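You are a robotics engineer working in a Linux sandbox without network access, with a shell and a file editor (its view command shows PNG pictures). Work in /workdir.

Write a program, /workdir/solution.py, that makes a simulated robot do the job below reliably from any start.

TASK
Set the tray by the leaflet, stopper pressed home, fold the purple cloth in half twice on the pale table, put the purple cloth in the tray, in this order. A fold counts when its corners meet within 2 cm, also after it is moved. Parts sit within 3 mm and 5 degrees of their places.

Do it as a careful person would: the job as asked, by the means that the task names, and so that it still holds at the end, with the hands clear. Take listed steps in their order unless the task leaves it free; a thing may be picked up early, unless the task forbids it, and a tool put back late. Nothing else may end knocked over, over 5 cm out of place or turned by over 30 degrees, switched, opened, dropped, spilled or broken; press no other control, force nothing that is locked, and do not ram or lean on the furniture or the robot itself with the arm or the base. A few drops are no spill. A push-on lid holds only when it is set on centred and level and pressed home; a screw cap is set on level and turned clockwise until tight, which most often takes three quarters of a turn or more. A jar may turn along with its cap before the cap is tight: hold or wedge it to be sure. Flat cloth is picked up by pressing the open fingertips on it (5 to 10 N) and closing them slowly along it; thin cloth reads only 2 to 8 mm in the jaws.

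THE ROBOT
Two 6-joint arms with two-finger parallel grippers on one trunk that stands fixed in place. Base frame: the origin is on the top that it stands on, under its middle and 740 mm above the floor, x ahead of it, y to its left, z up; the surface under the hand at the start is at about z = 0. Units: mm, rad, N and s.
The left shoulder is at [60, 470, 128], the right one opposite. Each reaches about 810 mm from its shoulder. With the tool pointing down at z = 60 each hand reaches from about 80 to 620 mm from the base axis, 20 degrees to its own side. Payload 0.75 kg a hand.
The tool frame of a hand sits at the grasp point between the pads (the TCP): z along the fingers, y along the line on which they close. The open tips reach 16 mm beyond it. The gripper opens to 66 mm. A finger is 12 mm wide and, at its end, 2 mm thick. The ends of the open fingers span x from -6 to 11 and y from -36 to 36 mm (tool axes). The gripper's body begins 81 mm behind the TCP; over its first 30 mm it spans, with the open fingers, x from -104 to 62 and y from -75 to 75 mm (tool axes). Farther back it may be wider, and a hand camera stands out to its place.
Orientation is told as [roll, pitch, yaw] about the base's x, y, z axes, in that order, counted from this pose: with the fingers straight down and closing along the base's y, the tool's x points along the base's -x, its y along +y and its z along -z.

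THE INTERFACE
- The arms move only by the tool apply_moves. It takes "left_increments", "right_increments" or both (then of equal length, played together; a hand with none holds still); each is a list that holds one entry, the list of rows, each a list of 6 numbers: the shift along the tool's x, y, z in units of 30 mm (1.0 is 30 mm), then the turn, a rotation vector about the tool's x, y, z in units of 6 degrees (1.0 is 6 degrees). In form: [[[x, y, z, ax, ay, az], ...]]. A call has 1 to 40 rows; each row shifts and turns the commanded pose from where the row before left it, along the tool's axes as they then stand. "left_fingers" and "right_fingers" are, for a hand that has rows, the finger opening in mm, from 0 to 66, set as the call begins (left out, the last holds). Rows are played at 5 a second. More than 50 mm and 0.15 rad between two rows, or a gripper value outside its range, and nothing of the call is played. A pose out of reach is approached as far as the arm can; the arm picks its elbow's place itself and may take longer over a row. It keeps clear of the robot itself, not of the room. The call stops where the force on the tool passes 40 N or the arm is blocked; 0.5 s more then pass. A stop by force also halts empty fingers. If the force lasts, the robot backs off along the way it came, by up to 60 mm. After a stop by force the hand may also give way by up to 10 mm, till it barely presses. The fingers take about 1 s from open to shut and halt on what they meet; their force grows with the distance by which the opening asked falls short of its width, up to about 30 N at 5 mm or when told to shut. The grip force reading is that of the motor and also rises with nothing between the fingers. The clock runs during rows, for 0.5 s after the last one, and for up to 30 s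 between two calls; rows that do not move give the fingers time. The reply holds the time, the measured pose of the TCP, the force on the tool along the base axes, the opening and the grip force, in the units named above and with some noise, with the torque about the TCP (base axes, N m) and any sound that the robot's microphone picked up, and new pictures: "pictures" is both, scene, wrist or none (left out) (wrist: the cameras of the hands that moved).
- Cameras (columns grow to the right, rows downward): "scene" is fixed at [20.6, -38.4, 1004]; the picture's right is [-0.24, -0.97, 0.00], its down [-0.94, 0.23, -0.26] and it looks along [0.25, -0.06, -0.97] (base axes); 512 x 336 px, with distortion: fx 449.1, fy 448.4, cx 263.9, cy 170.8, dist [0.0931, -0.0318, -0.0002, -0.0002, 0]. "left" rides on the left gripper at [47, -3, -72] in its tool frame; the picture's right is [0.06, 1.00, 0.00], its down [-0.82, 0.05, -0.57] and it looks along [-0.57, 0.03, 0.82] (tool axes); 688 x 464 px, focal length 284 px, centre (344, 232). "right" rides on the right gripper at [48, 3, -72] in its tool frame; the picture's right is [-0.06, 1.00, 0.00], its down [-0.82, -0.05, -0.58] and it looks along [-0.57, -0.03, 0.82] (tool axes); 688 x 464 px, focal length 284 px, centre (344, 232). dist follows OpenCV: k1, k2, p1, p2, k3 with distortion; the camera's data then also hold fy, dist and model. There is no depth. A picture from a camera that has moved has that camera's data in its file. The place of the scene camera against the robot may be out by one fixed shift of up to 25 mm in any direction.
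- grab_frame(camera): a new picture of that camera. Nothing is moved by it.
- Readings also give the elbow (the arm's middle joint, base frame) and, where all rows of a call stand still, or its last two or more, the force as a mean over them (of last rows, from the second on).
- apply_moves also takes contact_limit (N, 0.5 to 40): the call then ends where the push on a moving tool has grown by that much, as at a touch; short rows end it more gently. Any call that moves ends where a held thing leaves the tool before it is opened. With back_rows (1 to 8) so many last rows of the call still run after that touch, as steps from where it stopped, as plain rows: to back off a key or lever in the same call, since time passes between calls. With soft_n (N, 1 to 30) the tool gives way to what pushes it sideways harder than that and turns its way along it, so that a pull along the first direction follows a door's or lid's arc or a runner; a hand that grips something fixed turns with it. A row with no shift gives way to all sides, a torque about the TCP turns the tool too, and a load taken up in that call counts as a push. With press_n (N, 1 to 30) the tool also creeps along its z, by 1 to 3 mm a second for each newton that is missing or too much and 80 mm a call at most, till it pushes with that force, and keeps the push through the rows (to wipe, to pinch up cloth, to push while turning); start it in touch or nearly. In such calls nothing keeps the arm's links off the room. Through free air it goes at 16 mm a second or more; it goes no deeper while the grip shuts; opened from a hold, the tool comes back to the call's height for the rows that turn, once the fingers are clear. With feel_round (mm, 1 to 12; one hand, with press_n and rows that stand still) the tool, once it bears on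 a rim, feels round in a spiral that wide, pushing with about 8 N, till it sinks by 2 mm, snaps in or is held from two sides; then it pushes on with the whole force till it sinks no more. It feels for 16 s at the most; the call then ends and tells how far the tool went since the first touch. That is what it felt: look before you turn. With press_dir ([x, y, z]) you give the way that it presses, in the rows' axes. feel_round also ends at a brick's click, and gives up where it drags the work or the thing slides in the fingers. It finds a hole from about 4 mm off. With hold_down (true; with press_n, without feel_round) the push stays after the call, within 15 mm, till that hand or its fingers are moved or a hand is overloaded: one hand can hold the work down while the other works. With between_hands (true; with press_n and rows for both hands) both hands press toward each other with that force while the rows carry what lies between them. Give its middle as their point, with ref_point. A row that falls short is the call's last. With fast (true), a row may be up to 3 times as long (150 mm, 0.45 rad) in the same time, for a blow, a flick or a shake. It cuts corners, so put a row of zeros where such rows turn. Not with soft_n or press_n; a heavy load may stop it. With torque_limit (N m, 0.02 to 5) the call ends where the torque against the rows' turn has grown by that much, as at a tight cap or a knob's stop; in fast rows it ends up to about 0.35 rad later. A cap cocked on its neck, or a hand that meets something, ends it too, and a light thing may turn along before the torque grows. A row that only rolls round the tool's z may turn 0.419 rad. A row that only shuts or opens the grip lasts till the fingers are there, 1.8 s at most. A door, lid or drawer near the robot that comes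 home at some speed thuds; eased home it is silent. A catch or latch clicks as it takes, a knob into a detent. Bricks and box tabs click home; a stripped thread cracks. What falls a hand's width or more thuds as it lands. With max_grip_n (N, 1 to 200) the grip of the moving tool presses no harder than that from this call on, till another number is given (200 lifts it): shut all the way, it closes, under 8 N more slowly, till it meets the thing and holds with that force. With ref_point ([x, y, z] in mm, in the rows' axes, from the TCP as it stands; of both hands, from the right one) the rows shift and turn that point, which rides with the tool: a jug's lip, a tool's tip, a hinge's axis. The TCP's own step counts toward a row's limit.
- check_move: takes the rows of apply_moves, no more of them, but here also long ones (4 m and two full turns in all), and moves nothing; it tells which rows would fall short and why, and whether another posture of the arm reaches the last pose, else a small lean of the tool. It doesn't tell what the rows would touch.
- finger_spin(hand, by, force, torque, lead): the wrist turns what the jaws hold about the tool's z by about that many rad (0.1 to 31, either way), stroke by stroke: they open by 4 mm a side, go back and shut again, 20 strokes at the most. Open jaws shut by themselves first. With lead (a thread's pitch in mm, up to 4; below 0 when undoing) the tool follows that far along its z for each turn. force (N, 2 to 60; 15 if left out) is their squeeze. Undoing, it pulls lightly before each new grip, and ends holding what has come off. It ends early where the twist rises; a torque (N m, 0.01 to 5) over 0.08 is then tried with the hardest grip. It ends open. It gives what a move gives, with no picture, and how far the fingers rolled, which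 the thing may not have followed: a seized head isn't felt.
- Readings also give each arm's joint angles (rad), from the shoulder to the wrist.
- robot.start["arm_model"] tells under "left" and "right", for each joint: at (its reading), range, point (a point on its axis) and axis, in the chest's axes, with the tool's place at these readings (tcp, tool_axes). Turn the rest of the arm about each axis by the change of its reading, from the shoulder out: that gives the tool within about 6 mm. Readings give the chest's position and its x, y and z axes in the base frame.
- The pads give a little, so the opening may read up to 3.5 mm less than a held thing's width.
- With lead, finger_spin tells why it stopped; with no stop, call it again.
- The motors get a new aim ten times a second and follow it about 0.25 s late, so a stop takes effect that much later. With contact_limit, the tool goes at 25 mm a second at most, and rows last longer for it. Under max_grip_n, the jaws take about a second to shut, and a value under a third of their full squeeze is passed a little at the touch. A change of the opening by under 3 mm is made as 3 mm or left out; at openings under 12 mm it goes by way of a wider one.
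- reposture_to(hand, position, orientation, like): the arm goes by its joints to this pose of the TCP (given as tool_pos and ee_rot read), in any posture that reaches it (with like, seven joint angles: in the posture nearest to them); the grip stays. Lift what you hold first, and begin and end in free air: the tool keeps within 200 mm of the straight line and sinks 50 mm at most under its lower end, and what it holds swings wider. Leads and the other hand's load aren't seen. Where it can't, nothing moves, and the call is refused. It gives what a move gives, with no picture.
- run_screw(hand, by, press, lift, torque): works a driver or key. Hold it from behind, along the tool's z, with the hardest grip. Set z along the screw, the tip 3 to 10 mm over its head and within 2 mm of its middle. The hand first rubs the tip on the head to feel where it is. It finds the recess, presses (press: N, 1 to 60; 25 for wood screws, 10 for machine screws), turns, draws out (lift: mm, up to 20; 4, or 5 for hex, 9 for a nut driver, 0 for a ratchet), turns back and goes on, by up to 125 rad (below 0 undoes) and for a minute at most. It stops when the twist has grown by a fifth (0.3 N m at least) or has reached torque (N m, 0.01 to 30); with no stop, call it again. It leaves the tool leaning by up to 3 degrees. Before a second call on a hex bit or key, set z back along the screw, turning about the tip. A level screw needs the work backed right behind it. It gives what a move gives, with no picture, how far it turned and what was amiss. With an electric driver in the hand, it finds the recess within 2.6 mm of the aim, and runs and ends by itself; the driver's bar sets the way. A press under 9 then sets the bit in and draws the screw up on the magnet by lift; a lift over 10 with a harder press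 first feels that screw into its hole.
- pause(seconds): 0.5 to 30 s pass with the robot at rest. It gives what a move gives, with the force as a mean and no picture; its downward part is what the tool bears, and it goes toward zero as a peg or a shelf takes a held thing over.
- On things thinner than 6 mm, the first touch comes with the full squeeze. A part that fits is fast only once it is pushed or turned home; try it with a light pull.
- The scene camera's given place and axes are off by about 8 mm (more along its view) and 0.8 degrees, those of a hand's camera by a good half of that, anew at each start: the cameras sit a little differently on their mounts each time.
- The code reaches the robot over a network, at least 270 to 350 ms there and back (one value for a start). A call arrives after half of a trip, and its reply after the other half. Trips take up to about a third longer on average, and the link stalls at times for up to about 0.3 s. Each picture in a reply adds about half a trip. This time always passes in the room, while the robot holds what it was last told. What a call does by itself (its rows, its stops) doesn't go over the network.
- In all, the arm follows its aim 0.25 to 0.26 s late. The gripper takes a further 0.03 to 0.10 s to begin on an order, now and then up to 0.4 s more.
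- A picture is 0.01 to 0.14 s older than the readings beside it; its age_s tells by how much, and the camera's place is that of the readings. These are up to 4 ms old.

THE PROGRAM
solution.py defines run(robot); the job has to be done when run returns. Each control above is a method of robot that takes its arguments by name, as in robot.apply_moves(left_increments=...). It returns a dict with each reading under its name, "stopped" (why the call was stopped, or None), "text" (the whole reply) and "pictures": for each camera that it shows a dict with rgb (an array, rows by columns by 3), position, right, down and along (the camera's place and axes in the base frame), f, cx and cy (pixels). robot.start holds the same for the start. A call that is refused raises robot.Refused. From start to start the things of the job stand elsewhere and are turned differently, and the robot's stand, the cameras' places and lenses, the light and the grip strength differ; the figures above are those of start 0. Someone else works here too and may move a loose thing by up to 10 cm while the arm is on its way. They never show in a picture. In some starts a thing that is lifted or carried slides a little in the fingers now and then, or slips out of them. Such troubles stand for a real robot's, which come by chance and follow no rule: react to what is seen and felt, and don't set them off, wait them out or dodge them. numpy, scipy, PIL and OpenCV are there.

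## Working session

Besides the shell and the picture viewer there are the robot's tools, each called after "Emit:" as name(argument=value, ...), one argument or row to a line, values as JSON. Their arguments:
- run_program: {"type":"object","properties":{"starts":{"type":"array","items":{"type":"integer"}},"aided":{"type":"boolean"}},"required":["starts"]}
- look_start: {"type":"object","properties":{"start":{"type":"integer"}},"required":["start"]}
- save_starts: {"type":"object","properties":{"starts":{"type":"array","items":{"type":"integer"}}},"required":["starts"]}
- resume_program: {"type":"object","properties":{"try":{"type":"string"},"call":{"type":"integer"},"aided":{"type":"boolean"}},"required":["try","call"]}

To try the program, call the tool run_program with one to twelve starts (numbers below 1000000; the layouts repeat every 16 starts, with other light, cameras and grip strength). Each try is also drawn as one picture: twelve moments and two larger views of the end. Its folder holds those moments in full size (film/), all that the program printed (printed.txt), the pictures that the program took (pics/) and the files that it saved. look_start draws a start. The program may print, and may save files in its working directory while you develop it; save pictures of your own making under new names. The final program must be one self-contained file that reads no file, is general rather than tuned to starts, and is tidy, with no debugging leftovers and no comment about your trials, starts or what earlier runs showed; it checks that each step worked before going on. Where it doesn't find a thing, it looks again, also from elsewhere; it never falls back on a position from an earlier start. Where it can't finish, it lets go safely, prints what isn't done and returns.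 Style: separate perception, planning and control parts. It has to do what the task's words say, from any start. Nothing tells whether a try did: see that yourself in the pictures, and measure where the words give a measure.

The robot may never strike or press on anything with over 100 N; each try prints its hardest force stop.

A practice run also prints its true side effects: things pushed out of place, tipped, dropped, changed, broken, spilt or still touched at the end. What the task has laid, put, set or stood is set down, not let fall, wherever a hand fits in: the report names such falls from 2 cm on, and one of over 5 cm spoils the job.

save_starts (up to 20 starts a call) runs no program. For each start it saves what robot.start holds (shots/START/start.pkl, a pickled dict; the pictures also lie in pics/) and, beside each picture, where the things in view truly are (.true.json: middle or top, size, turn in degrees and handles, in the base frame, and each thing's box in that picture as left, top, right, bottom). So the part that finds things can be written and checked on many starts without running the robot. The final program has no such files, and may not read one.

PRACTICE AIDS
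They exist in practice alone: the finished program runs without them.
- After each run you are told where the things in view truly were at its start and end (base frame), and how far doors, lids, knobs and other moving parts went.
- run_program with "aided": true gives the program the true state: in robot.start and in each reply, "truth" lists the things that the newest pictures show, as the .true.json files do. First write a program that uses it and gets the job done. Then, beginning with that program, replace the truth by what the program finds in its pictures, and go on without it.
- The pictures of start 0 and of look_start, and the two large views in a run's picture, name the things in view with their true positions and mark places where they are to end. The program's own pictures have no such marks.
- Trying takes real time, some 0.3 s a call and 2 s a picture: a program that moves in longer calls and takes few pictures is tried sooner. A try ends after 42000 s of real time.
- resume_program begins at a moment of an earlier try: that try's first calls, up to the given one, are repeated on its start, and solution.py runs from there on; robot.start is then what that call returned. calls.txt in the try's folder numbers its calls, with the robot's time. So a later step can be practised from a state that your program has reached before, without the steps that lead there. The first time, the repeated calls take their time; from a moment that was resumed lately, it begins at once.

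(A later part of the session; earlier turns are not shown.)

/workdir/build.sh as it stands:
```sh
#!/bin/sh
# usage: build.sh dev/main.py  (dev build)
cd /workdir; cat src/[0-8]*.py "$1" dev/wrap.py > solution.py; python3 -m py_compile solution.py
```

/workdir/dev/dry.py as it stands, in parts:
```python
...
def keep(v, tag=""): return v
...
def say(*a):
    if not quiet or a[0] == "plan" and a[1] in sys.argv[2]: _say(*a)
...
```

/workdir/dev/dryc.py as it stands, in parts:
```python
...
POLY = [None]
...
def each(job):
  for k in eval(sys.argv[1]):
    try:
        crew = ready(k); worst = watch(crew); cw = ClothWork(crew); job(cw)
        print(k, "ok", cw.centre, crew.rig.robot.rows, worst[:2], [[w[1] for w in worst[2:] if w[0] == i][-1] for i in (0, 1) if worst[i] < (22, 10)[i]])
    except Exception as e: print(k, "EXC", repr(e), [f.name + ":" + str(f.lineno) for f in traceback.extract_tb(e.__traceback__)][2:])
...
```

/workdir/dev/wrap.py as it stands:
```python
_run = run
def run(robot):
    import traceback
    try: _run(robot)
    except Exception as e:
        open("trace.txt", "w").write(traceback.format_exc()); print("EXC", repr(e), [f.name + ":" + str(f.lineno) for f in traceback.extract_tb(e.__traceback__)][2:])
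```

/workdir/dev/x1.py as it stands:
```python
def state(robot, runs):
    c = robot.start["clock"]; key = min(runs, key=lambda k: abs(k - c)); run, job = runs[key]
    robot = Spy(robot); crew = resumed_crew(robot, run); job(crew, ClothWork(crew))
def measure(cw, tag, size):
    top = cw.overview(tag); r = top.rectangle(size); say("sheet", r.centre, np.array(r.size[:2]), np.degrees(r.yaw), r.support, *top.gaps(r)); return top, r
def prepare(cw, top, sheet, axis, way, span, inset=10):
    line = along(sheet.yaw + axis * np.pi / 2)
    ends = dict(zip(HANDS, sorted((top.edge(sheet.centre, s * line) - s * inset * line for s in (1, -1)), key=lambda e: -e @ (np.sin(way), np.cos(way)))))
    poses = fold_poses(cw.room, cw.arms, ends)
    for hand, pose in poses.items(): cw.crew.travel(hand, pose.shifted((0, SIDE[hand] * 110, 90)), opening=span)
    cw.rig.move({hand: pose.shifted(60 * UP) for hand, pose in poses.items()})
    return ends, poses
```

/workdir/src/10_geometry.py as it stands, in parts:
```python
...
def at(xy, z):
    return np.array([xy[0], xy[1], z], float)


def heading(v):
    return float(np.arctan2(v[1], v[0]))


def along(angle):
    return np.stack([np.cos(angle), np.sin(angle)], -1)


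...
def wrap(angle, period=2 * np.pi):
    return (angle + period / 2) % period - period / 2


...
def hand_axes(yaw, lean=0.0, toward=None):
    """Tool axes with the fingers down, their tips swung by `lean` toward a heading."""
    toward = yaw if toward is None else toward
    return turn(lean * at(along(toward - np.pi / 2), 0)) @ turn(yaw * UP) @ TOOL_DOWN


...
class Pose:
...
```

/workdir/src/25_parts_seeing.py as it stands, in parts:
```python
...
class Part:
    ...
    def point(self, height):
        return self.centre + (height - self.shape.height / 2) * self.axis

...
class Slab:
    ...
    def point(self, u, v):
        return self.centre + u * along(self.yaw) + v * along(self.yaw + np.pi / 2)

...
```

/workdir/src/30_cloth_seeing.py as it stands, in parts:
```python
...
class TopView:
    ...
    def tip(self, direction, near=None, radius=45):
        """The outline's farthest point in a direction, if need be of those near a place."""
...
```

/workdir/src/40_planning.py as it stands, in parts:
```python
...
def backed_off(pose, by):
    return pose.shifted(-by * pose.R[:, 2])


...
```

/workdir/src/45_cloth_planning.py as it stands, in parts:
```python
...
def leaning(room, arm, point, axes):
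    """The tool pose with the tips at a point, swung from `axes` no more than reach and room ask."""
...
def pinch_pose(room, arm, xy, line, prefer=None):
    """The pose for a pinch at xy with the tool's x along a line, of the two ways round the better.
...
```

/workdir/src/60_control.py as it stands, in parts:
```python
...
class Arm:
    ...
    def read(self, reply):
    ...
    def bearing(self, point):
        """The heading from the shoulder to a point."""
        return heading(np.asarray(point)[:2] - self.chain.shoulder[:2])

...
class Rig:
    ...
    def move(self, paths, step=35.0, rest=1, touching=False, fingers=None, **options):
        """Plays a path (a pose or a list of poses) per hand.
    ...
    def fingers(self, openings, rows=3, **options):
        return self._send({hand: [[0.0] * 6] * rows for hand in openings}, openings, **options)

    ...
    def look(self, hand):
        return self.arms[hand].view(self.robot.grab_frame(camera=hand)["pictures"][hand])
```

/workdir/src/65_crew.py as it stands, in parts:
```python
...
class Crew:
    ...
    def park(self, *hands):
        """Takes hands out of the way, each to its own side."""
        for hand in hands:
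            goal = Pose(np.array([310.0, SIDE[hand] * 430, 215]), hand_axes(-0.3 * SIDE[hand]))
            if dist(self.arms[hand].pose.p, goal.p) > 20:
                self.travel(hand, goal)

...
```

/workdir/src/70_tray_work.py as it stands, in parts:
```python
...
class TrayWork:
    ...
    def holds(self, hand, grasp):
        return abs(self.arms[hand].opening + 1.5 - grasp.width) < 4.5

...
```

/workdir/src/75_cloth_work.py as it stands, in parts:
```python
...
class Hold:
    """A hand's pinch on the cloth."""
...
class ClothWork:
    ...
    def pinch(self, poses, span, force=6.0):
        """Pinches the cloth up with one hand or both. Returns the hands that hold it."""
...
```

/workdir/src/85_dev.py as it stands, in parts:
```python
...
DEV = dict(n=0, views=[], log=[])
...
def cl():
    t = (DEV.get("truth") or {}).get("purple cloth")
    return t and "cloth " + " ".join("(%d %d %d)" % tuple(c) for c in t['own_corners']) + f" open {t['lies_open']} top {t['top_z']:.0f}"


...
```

```bash
cd /workdir; cut -c1-175 runs/034_start9/log.txt | sed 's/ open [0-9.]* top [0-9]*//'; cut -c1-150 runs/035_start14/log.txt; python3 - <<'E'
import cv2,glob,numpy as np
def g(t): return cv2.imread(glob.glob(f'runs/034_start9/d*_{t}.png')[0])[60:400,170:520]
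ims=[g(t+'_right') for t in ('hung','up0','mid0','up1','mid1')]; ims2=[cv2.imread(f)[60:400,170:520] for f in sorted(glob.glob('runs/035_start14/d*held*_right.png'))[:5]]
cv2.imwrite('v/a.png',np.vstack([np.hstack(ims),np.hstack(ims2)]))
E
```

```text
2 t=609 overview a 1 cloth (416 -134 1) (131 -125 5) (132 158 4) (420 160 9)
2 t=609 sheet [271 13.2] [286 294] -1 0.89 [3.1 6.4 4.4 3.5] [2.8 3.7 1.8 3.1]
13 t=633 pinch (left right) 44 (([-0.4 -0.8 -1.1] 6.3) ([2.8 0.1 -2.3] 11.8)) 4.6 (2 2) (1.7 2)
16 t=637 hung cloth (422 4 60) (130 13 57) (129 22 59) (415 9 57) ([402 10.8 187] [138 15.2 186])
19 t=641 up0 cloth (429 -114 49) (136 -104 35) (133 -97 37) (419 -112 44) ([402 -107 171] [138 -104 165])
22 t=645 mid0 cloth (422 -105 2) (129 -99 1) (126 -82 2) (415 -100 1) ([403 -32 84] [140 -28.5 90])
23 t=649 laid 0 cloth (419 -45 2) (124 -38 1) (120 -24 1) (414 -44 1)
27 t=656 up1 cloth (414 87 30) (123 93 45) (123 97 48) (410 89 28) ([403 83 159] [139 90 172])
30 t=659 mid1 cloth (429 66 2) (135 84 1) (135 86 6) (422 71 6) ([403 9.9 92] [139 10.6 83])
31 t=663 laid 1 cloth (438 1 1) (142 27 1) (142 29 5) (430 10 6)
35 t=669 up2 cloth (423 -37 34) (130 -52 33) (128 -50 35) (416 -35 29) ([402 -61 155] [140 -57 162])
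36 t=674 laid 2 cloth (424 -46 1) (127 -35 1) (126 -26 1) (421 -35 1)
40 t=680 up3 cloth (421 34 39) (127 46 45) (125 49 46) (416 36 38) ([402 35 169] [139 44 173])
41 t=686 laid 3 cloth (434 3 2) (138 23 1) (133 30 4) (427 22 1)
45 t=692 up4 cloth (432 -105 48) (137 -114 34) (132 -112 35) (425 -108 40) ([405 -121 169] [139 -118 164])
48 t=696 mid4 cloth (427 -71 1) (133 -71 1) (132 -64 1) (422 -69 1) ([404 -34 116] [139 -27.4 112])
49 t=700 laid 4 cloth (420 -51 2) (124 -40 1) (122 -32 1) (417 -48 1)
53 t=707 up5 cloth (422 98 34) (126 106 40) (124 108 42) (415 98 35) ([401 99 165] [138 100 168])
56 t=710 mid5 cloth (432 40 1) (139 67 1) (136 70 2) (428 52 1) ([406 7.4 116] [141 12.3 107])
57 t=714 laid 5 cloth (434 4 1) (139 26 1) (136 30 4) (428 19 1)
61 t=721 up6 cloth (432 -134 45) (136 -120 32) (133 -116 34) (421 -136 41) ([406 -121 172] [138 -119 162])
64 t=725 mid6 cloth (424 -90 1) (130 -72 1) (130 -58 1) (422 -76 1) ([405 -35 115] [140 -25.9 113])
65 t=729 laid 6 cloth (422 -47 2) (126 -40 1) (123 -29 1) (418 -44 1)
71 t=741 overview b 0.513 cloth (425 -46 2) (134 -56 1) (130 -46 1) (421 -43 1)
71 t=741 sheet [270 16.2] [294 146] 2.56 0.926 [-2.2 3.4 6.6 2.7] [1.5 2.8 1.5 1.8]
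2 t=721 overview a 0.509 cloth (400 -70 1) (112 -44 7) (106 -39 1) (396 -68 1) open 0.51 top 11
2 t=721 sheet [254 16.9] [296 144] -4.57 0.917 [2.0 3.4 6.2 2.2] [2.6 2.8 2.9 2.2]
12 t=752 pinch (left right) 50 (([1.2 -1.2 3.4] 9.8) ([1.9 2.6 3.7] 10.9)) 7.8 (3.6 4) (3.4 4)
12 t=752   up cloth (387 -66 2) (145 -51 6) (125 -43 1) (383 -65 1) open 0.44 top 24
17 t=758   open cloth (387 -66 2) (138 -49 6) (123 -43 1) (383 -65 1) open 0.45 top 24
25 t=774 pinch (left right) 62 (([1.8 -2.8 3.0] 15.6) ([1.6 3.5 3.7] 5.7)) 8 (2.1 7.5) (2.1 2.9)
25 t=774   up cloth (355 -66 1) (153 -41 6) (140 -36 1) (354 -61 1) open 0.36 top 50
30 t=781   open cloth (358 -66 1) (154 -40 6) (140 -35 1) (356 -61 1) open 0.37 top 19
37 t=796 pinch (left right) 40 (([0.8 -3.2 4.8] 9.3) ([-0.1 2.6 5.1] 9.4)) 7.9 (4 4.8) (3.4 4.6)
37 t=796   up cloth (357 -60 1) (168 -41 6) (153 -33 1) (351 -54 1) open 0.33 top 29
42 t=801   open cloth (363 -56 1) (167 -40 6) (152 -33 1) (357 -51 1) open 0.33 top 26
50 t=814 pinch (left right) 50 (([2.4 -2.5 3.6] 9.7) ([1.3 1.4 4.1] 10.1)) 4.6 (3 3.9) (3 3.8)
50 t=814   up cloth (345 -55 1) (172 -33 5) (157 -26 1) (336 -42 1) open 0.29 top 36
55 t=820   open cloth (350 -55 1) (165 -30 6) (151 -22 1) (342 -42 1) open 0.3 top 33
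63 t=836 pinch (left right) 62 (([0.9 -2.0 3.0] 14.3) ([1.5 2.3 3.8] 5.8)) 7.8 (2.9 5.5) (2.9 5.2)
63 t=836   up cloth (333 -43 1) (186 -28 5) (174 -21 1) (329 -32 1) open 0.22 top 53
68 t=842   open cloth (337 -45 1) (183 -26 6) (172 -19 1) (334 -32 1) open 0.24 top 47
75 t=857 pinch (left right) 66 (([0.2 -1.4 3.5] 12.7) ([0.5 0.5 2.0] 8)) 8 (5.8 6.8) (5.8 3.3)
75 t=857   up cloth (323 -35 1) (200 -21 1) (188 -11 1) (319 -27 1) open 0.16 top 55
80 t=863   open cloth (327 -39 1) (192 -22 7) (183 -14 1) (324 -31 1) open 0.19 top 46
87 t=878 pinch (left right) 56 (([1.3 -2.6 3.6] 10.5) ([-0.4 0.0 1.8] 16.8)) 8 (6.1 3.9) (6.1 3.8)
87 t=878   up cloth (311 -37 1) (211 -25 2) (200 -20 1) (310 -31 1) open 0.13 top 59
92 t=884   open cloth (319 -37 1) (191 -19 5) (182 -14 1) (317 -29 1) open 0.18 top 49
101 t=898 pinch (left right) 66 (([2.1 -3.1 2.3] 10.4) ([-1.2 -1.9 2.0] 12.9)) 4.8 (5 3.1) (4.6 3.1)
101 t=898   up cloth (294 -29 38) (210 -18 2) (203 -16 1) (321 -18 1) open 0.11 top 69
106 t=905   open cloth (319 -29 1) (197 -19 4) (193 -18 1) (324 -18 1) open 0.16 top 50
```

View /workdir/v/a.png

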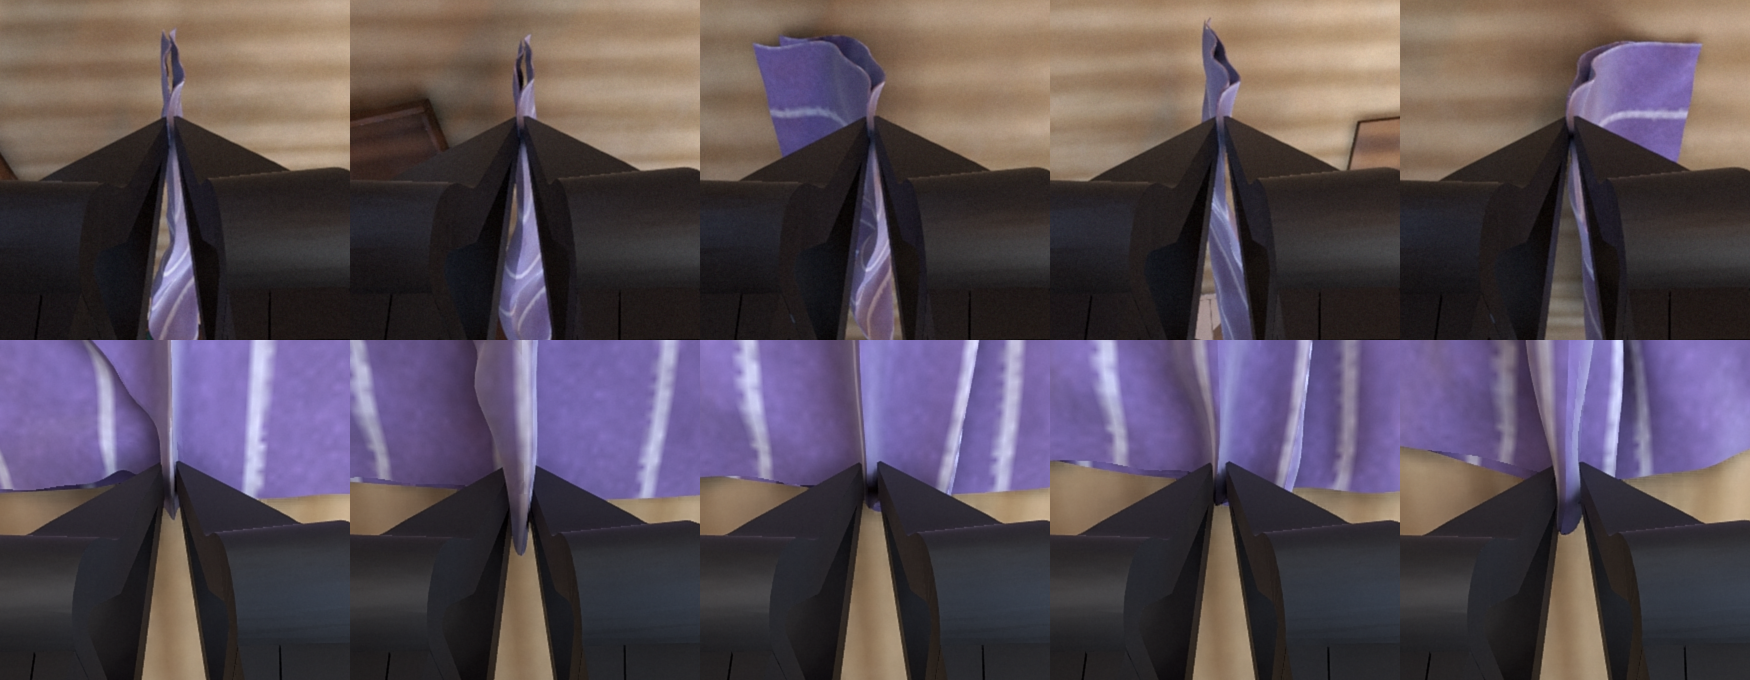

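```bash
cd /workdir; for s in 1 4 6 10; do echo "== $s"; grep -A100 "overview fold1" runs/033_start$s/log.txt | grep -E "pinch|hung|laid|overview" | cut -c1-150; done; python3 - <<'E'
import cv2,glob,numpy as np
ims=[cv2.resize(cv2.imread(sorted(glob.glob(f'runs/033_start{s}/d*_Tends.png'))[-1])[60:440,220:500],None,fx=1.3,fy=1.3) for s in (1,3,6,10,14)]
cv2.imwrite('v/a.png',np.hstack(ims))
E
```

```text
== 1
295 t=857 overview fold1 0.484 cloth (414 -43 15) (126 -47 10) (114 -34 1) (405 -52 1) open 0.49 top 18
305 t=889 pinch (left right) 50 (([0.5 -1.9 3.6] 8.9) ([-0.0 1.7 3.4] 6.9)) 7.7 (3.6 2.2) (3.1 2.2)
306 t=893 hung cloth (244 -52 41) (219 -70 54) (211 13 3) (232 2 3) open 0.1 top 189
308 t=899 laid cloth (295 -33 1) (291 -68 6) (245 26 1) (264 20 4) open 0.27 top 33
314 t=915 overview fold2 0.285 cloth (280 -25 1) (272 -58 7) (234 34 1) (253 29 4) open 0.29 top 36
== 4
232 t=590 overview fold1 0.481 cloth (98 -6 1) (213 -49 8) (362 -75 6) (325 -84 1) open 0.48 top 37
242 t=622 pinch (left right) 50 (([-0.8 -1.5 4.4] 7.2) ([2.0 2.6 5.1] 15.5)) 7.9 (2.3 7.5) (2.1 6.2)
243 t=626 hung cloth (227 28 26) (250 -134 82) (247 -59 72) (226 35 74) open 0.17 top 188
245 t=632 laid cloth (274 40 1) (297 -135 1) (331 -66 22) (334 49 2) open 0.29 top 58
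251 t=648 overview fold2 0.299 cloth (258 42 1) (290 -134 1) (316 -62 22) (319 53 2) open 0.3 top 46
== 6
234 t=578 overview fold1 0.509 cloth (418 -24 1) (419 -25 7) (128 -34 3) (163 5 1) open 0.5 top 14
242 t=607 pinch (left right) 50 (([0.9 -3.1 3.1] 12) ([0.5 1.5 3.8] 8.3)) 7.8 (6.8 2.7) (3.3 1.8)
243 t=612 hung cloth (244 14 4) (249 -58 43) (221 -59 38) (244 33 21) open 0.09 top 187
245 t=617 laid cloth (265 9 2) (299 -69 1) (277 -62 1) (281 17 2) open 0.26 top 29
251 t=634 overview fold2 0.273 cloth (246 2 1) (286 -74 1) (262 -66 2) (262 11 2) open 0.27 top 26
== 10
261 t=689 overview fold1 0.459 cloth (141 -59 1) (384 1 2) (430 -29 1) (146 -39 2) open 0.46 top 27
269 t=720 pinch (left right) 50 (([2.9 -4.0 4.1] 15) ([1.2 1.5 5.4] 11.5)) 8.4 (4.3 7.4) (3.9 7)
270 t=725 hung cloth (219 -66 34) (245 -62 68) (243 -70 35) (227 -50 38) open 0.08 top 186
272 t=730 laid cloth (282 -85 1) (350 -67 1) (292 -86 5) (285 -68 8) open 0.24 top 25
278 t=747 overview fold2 0.255 cloth (270 -90 1) (343 -68 1) (280 -90 5) (271 -72 7) open 0.26 top 22
```

View /workdir/v/a.png

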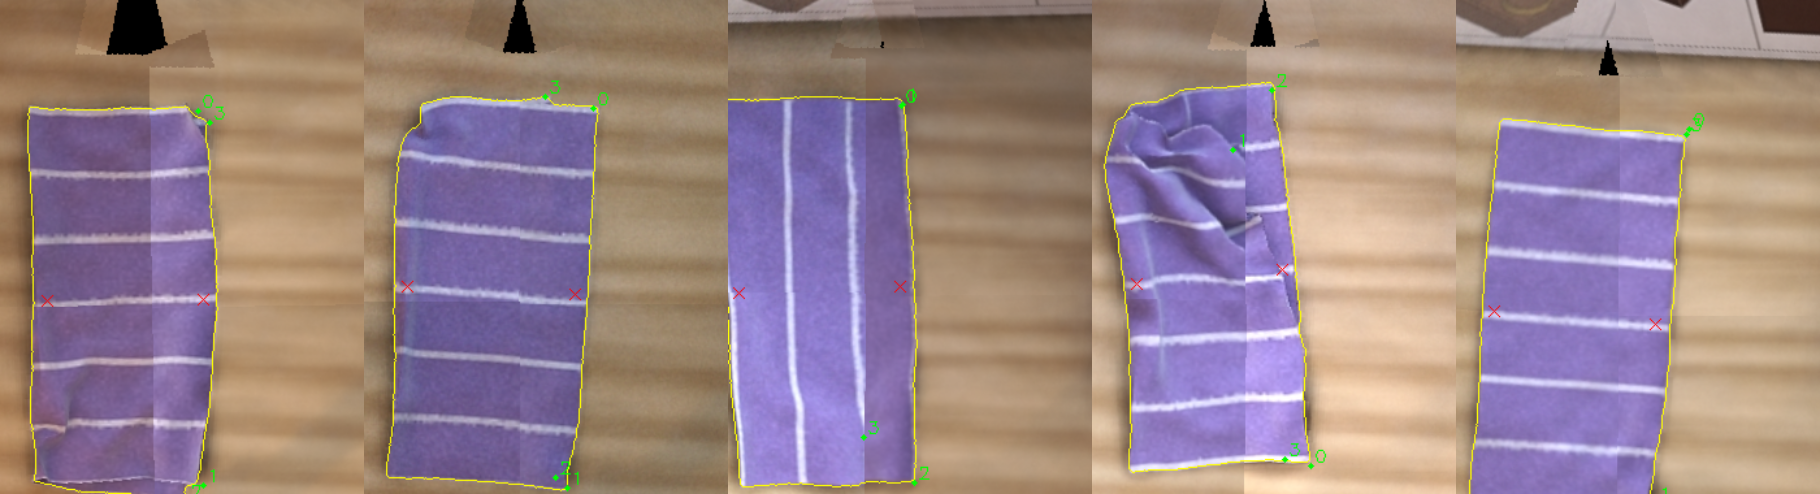

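```bash
cd /workdir
cat > dev/x4.py <<'E'
SIGNS, INSET, SPAN, LOW = (-1, -1), 20, 66, False
def carry(crew, cw):
    top, r = measure(cw, "a", (147, 147)); room, arm = cw.room, cw.arms["right"]
    out = r.point(*SIGNS) - r.centre; tip = top.tip(out); body = heading(-out); xy = tip + INSET * along(body)
    crew.park("left"); tray = room.tray; goal_body = tray.yaw - np.pi / 4
    prefer = body + wrap(arm.bearing(xy) - wrap(goal_body - body) / 2 - body)
    pose, yaw = pinch_pose(room, arm, xy, body, prefer)
    cw.pinch({"right": pose}, SPAN); cw.holds["right"] = Hold(yaw, body, 30); keep(cw.rig.look("right"), "held"); say("up", cl())
    cw.carry({"right": [at(xy + 60 * along(body), 110), at(xy + 90 * along(body), 235)]}, {"right": body}, 20, 5); say("hung", cl())
    z = at(xy + 90 * along(body), 130) - np.array([200, 240, 200.]); crew.look("left", Pose(np.array([200, 240, 200.]), hand_axes(heading(z), 0.7)))
    c = tray.point(-45, 0); start, end = c + 108 * along(goal_body), c - 95 * along(goal_body)
    cw.carry({"right": [at(start, 240)]}, {"right": goal_body}, 20, 6); say("over", cl()); scene(cw.rig, "over")
    cw.carry({"right": [at(start, 200), at(start + .3 * (end - start), 150), at(end, 16)]}, {"right": goal_body}, 15); say("laid", cl())
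    cw.rig.fingers({"right": 32}); cw.rig.move({"right": backed_off(arm.pose, 90)}, step=15); say("open", cl())
    for sw in (0, 1.2): crew.look("right", leaning(room, arm, at(c - 40 * along(sw), 150), hand_axes(sw)), opening=66)
    say("end", cl(), DEV["truth"]["purple cloth"])
def run(robot): state(robot, {774: ("033_start14", carry)})
E
cat dev/x1.py dev/x4.py > /tmp/m.py; ./build.sh /tmp/m.py; cat > dev/dx.py <<'E'
exec(open('/workdir/dev/dryc.py').read())
exec(open('/workdir/dev/x1.py').read()); exec(open('/workdir/dev/x4.py').read())
def scene(*a): pass
DEV["truth"] = {"purple cloth": None}
def job(cw):
    POLY[0] = cw.centre + (60, 10) + np.array([(1, 1), (1, -1), (-1, -1), (-1, 1)]) * 73; carry(cw.crew, cw)
each(job)
E
python3 dev/dx.py "[14]" q | cut -c1-400
```

```text
14 EXC Setback('the left hand cannot reach [200. 240. 200.]') ['carry:10', 'look:1613', 'travel:1602', 'route:1214']
```

```bash
cd /workdir && wc -l src/* dev/*.py && cat build.sh
```

```text
   176 src/10_geometry.py
   288 src/20_calibration.py
   368 src/25_parts_seeing.py
   148 src/30_cloth_seeing.py
   248 src/40_planning.py
    76 src/45_cloth_planning.py
   218 src/60_control.py
   129 src/65_crew.py
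   297 src/70_tray_work.py
   281 src/75_cloth_work.py
    69 src/85_dev.py
    14 src/86_common.py
    17 dev/b1.py
    12 dev/b2.py
     6 dev/b3.py
   103 dev/ba0.py
    95 dev/ba1.py
    17 dev/bench.py
    14 dev/c1.py
    10 dev/c2.py
    16 dev/c3.py
    15 dev/col.py
    43 dev/collect.py
    29 dev/common.py
     7 dev/dc1.py
    58 dev/dry.py
    50 dev/dryc.py
     7 dev/dx.py
    38 dev/e1.py
    14 dev/e10.py
    16 dev/e11.py
    14 dev/e12.py
    10 dev/e12b.py
    16 dev/e13.py
    16 dev/e13b.py
    17 dev/e14.py
     9 dev/e15.py
    17 dev/e2.py
    15 dev/e3.py
     9 dev/e4.py
    17 dev/e5.py
    25 dev/e6.py
     8 dev/e7.py
    18 dev/e8.py
    20 dev/e9.py
    39 dev/k0.py
    51 dev/lib.py
    13 dev/pst.py
     6 dev/r1.py
    29 dev/t1.py
    13 dev/t10.py
    10 dev/t11.py
    14 dev/t12.py
     7 dev/t13.py
    15 dev/t14.py
    27 dev/t2.py
    25 dev/t3.py
    13 dev/t4.py
    20 dev/t5.py
    10 dev/t6.py
    12 dev/t7.py
    22 dev/t8.py
     5 dev/t9.py
    14 dev/tl.py
     6 dev/wrap.py
    12 dev/x1.py
    18 dev/x2.py
    29 dev/x3.py
    17 dev/x4.py
  3517 total
#!/bin/sh
# usage: build.sh dev/main.py  (dev build)
cd /workdir; cat src/[0-8]*.py "$1" dev/wrap.py > solution.py; python3 -m py_compile solution.py
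```

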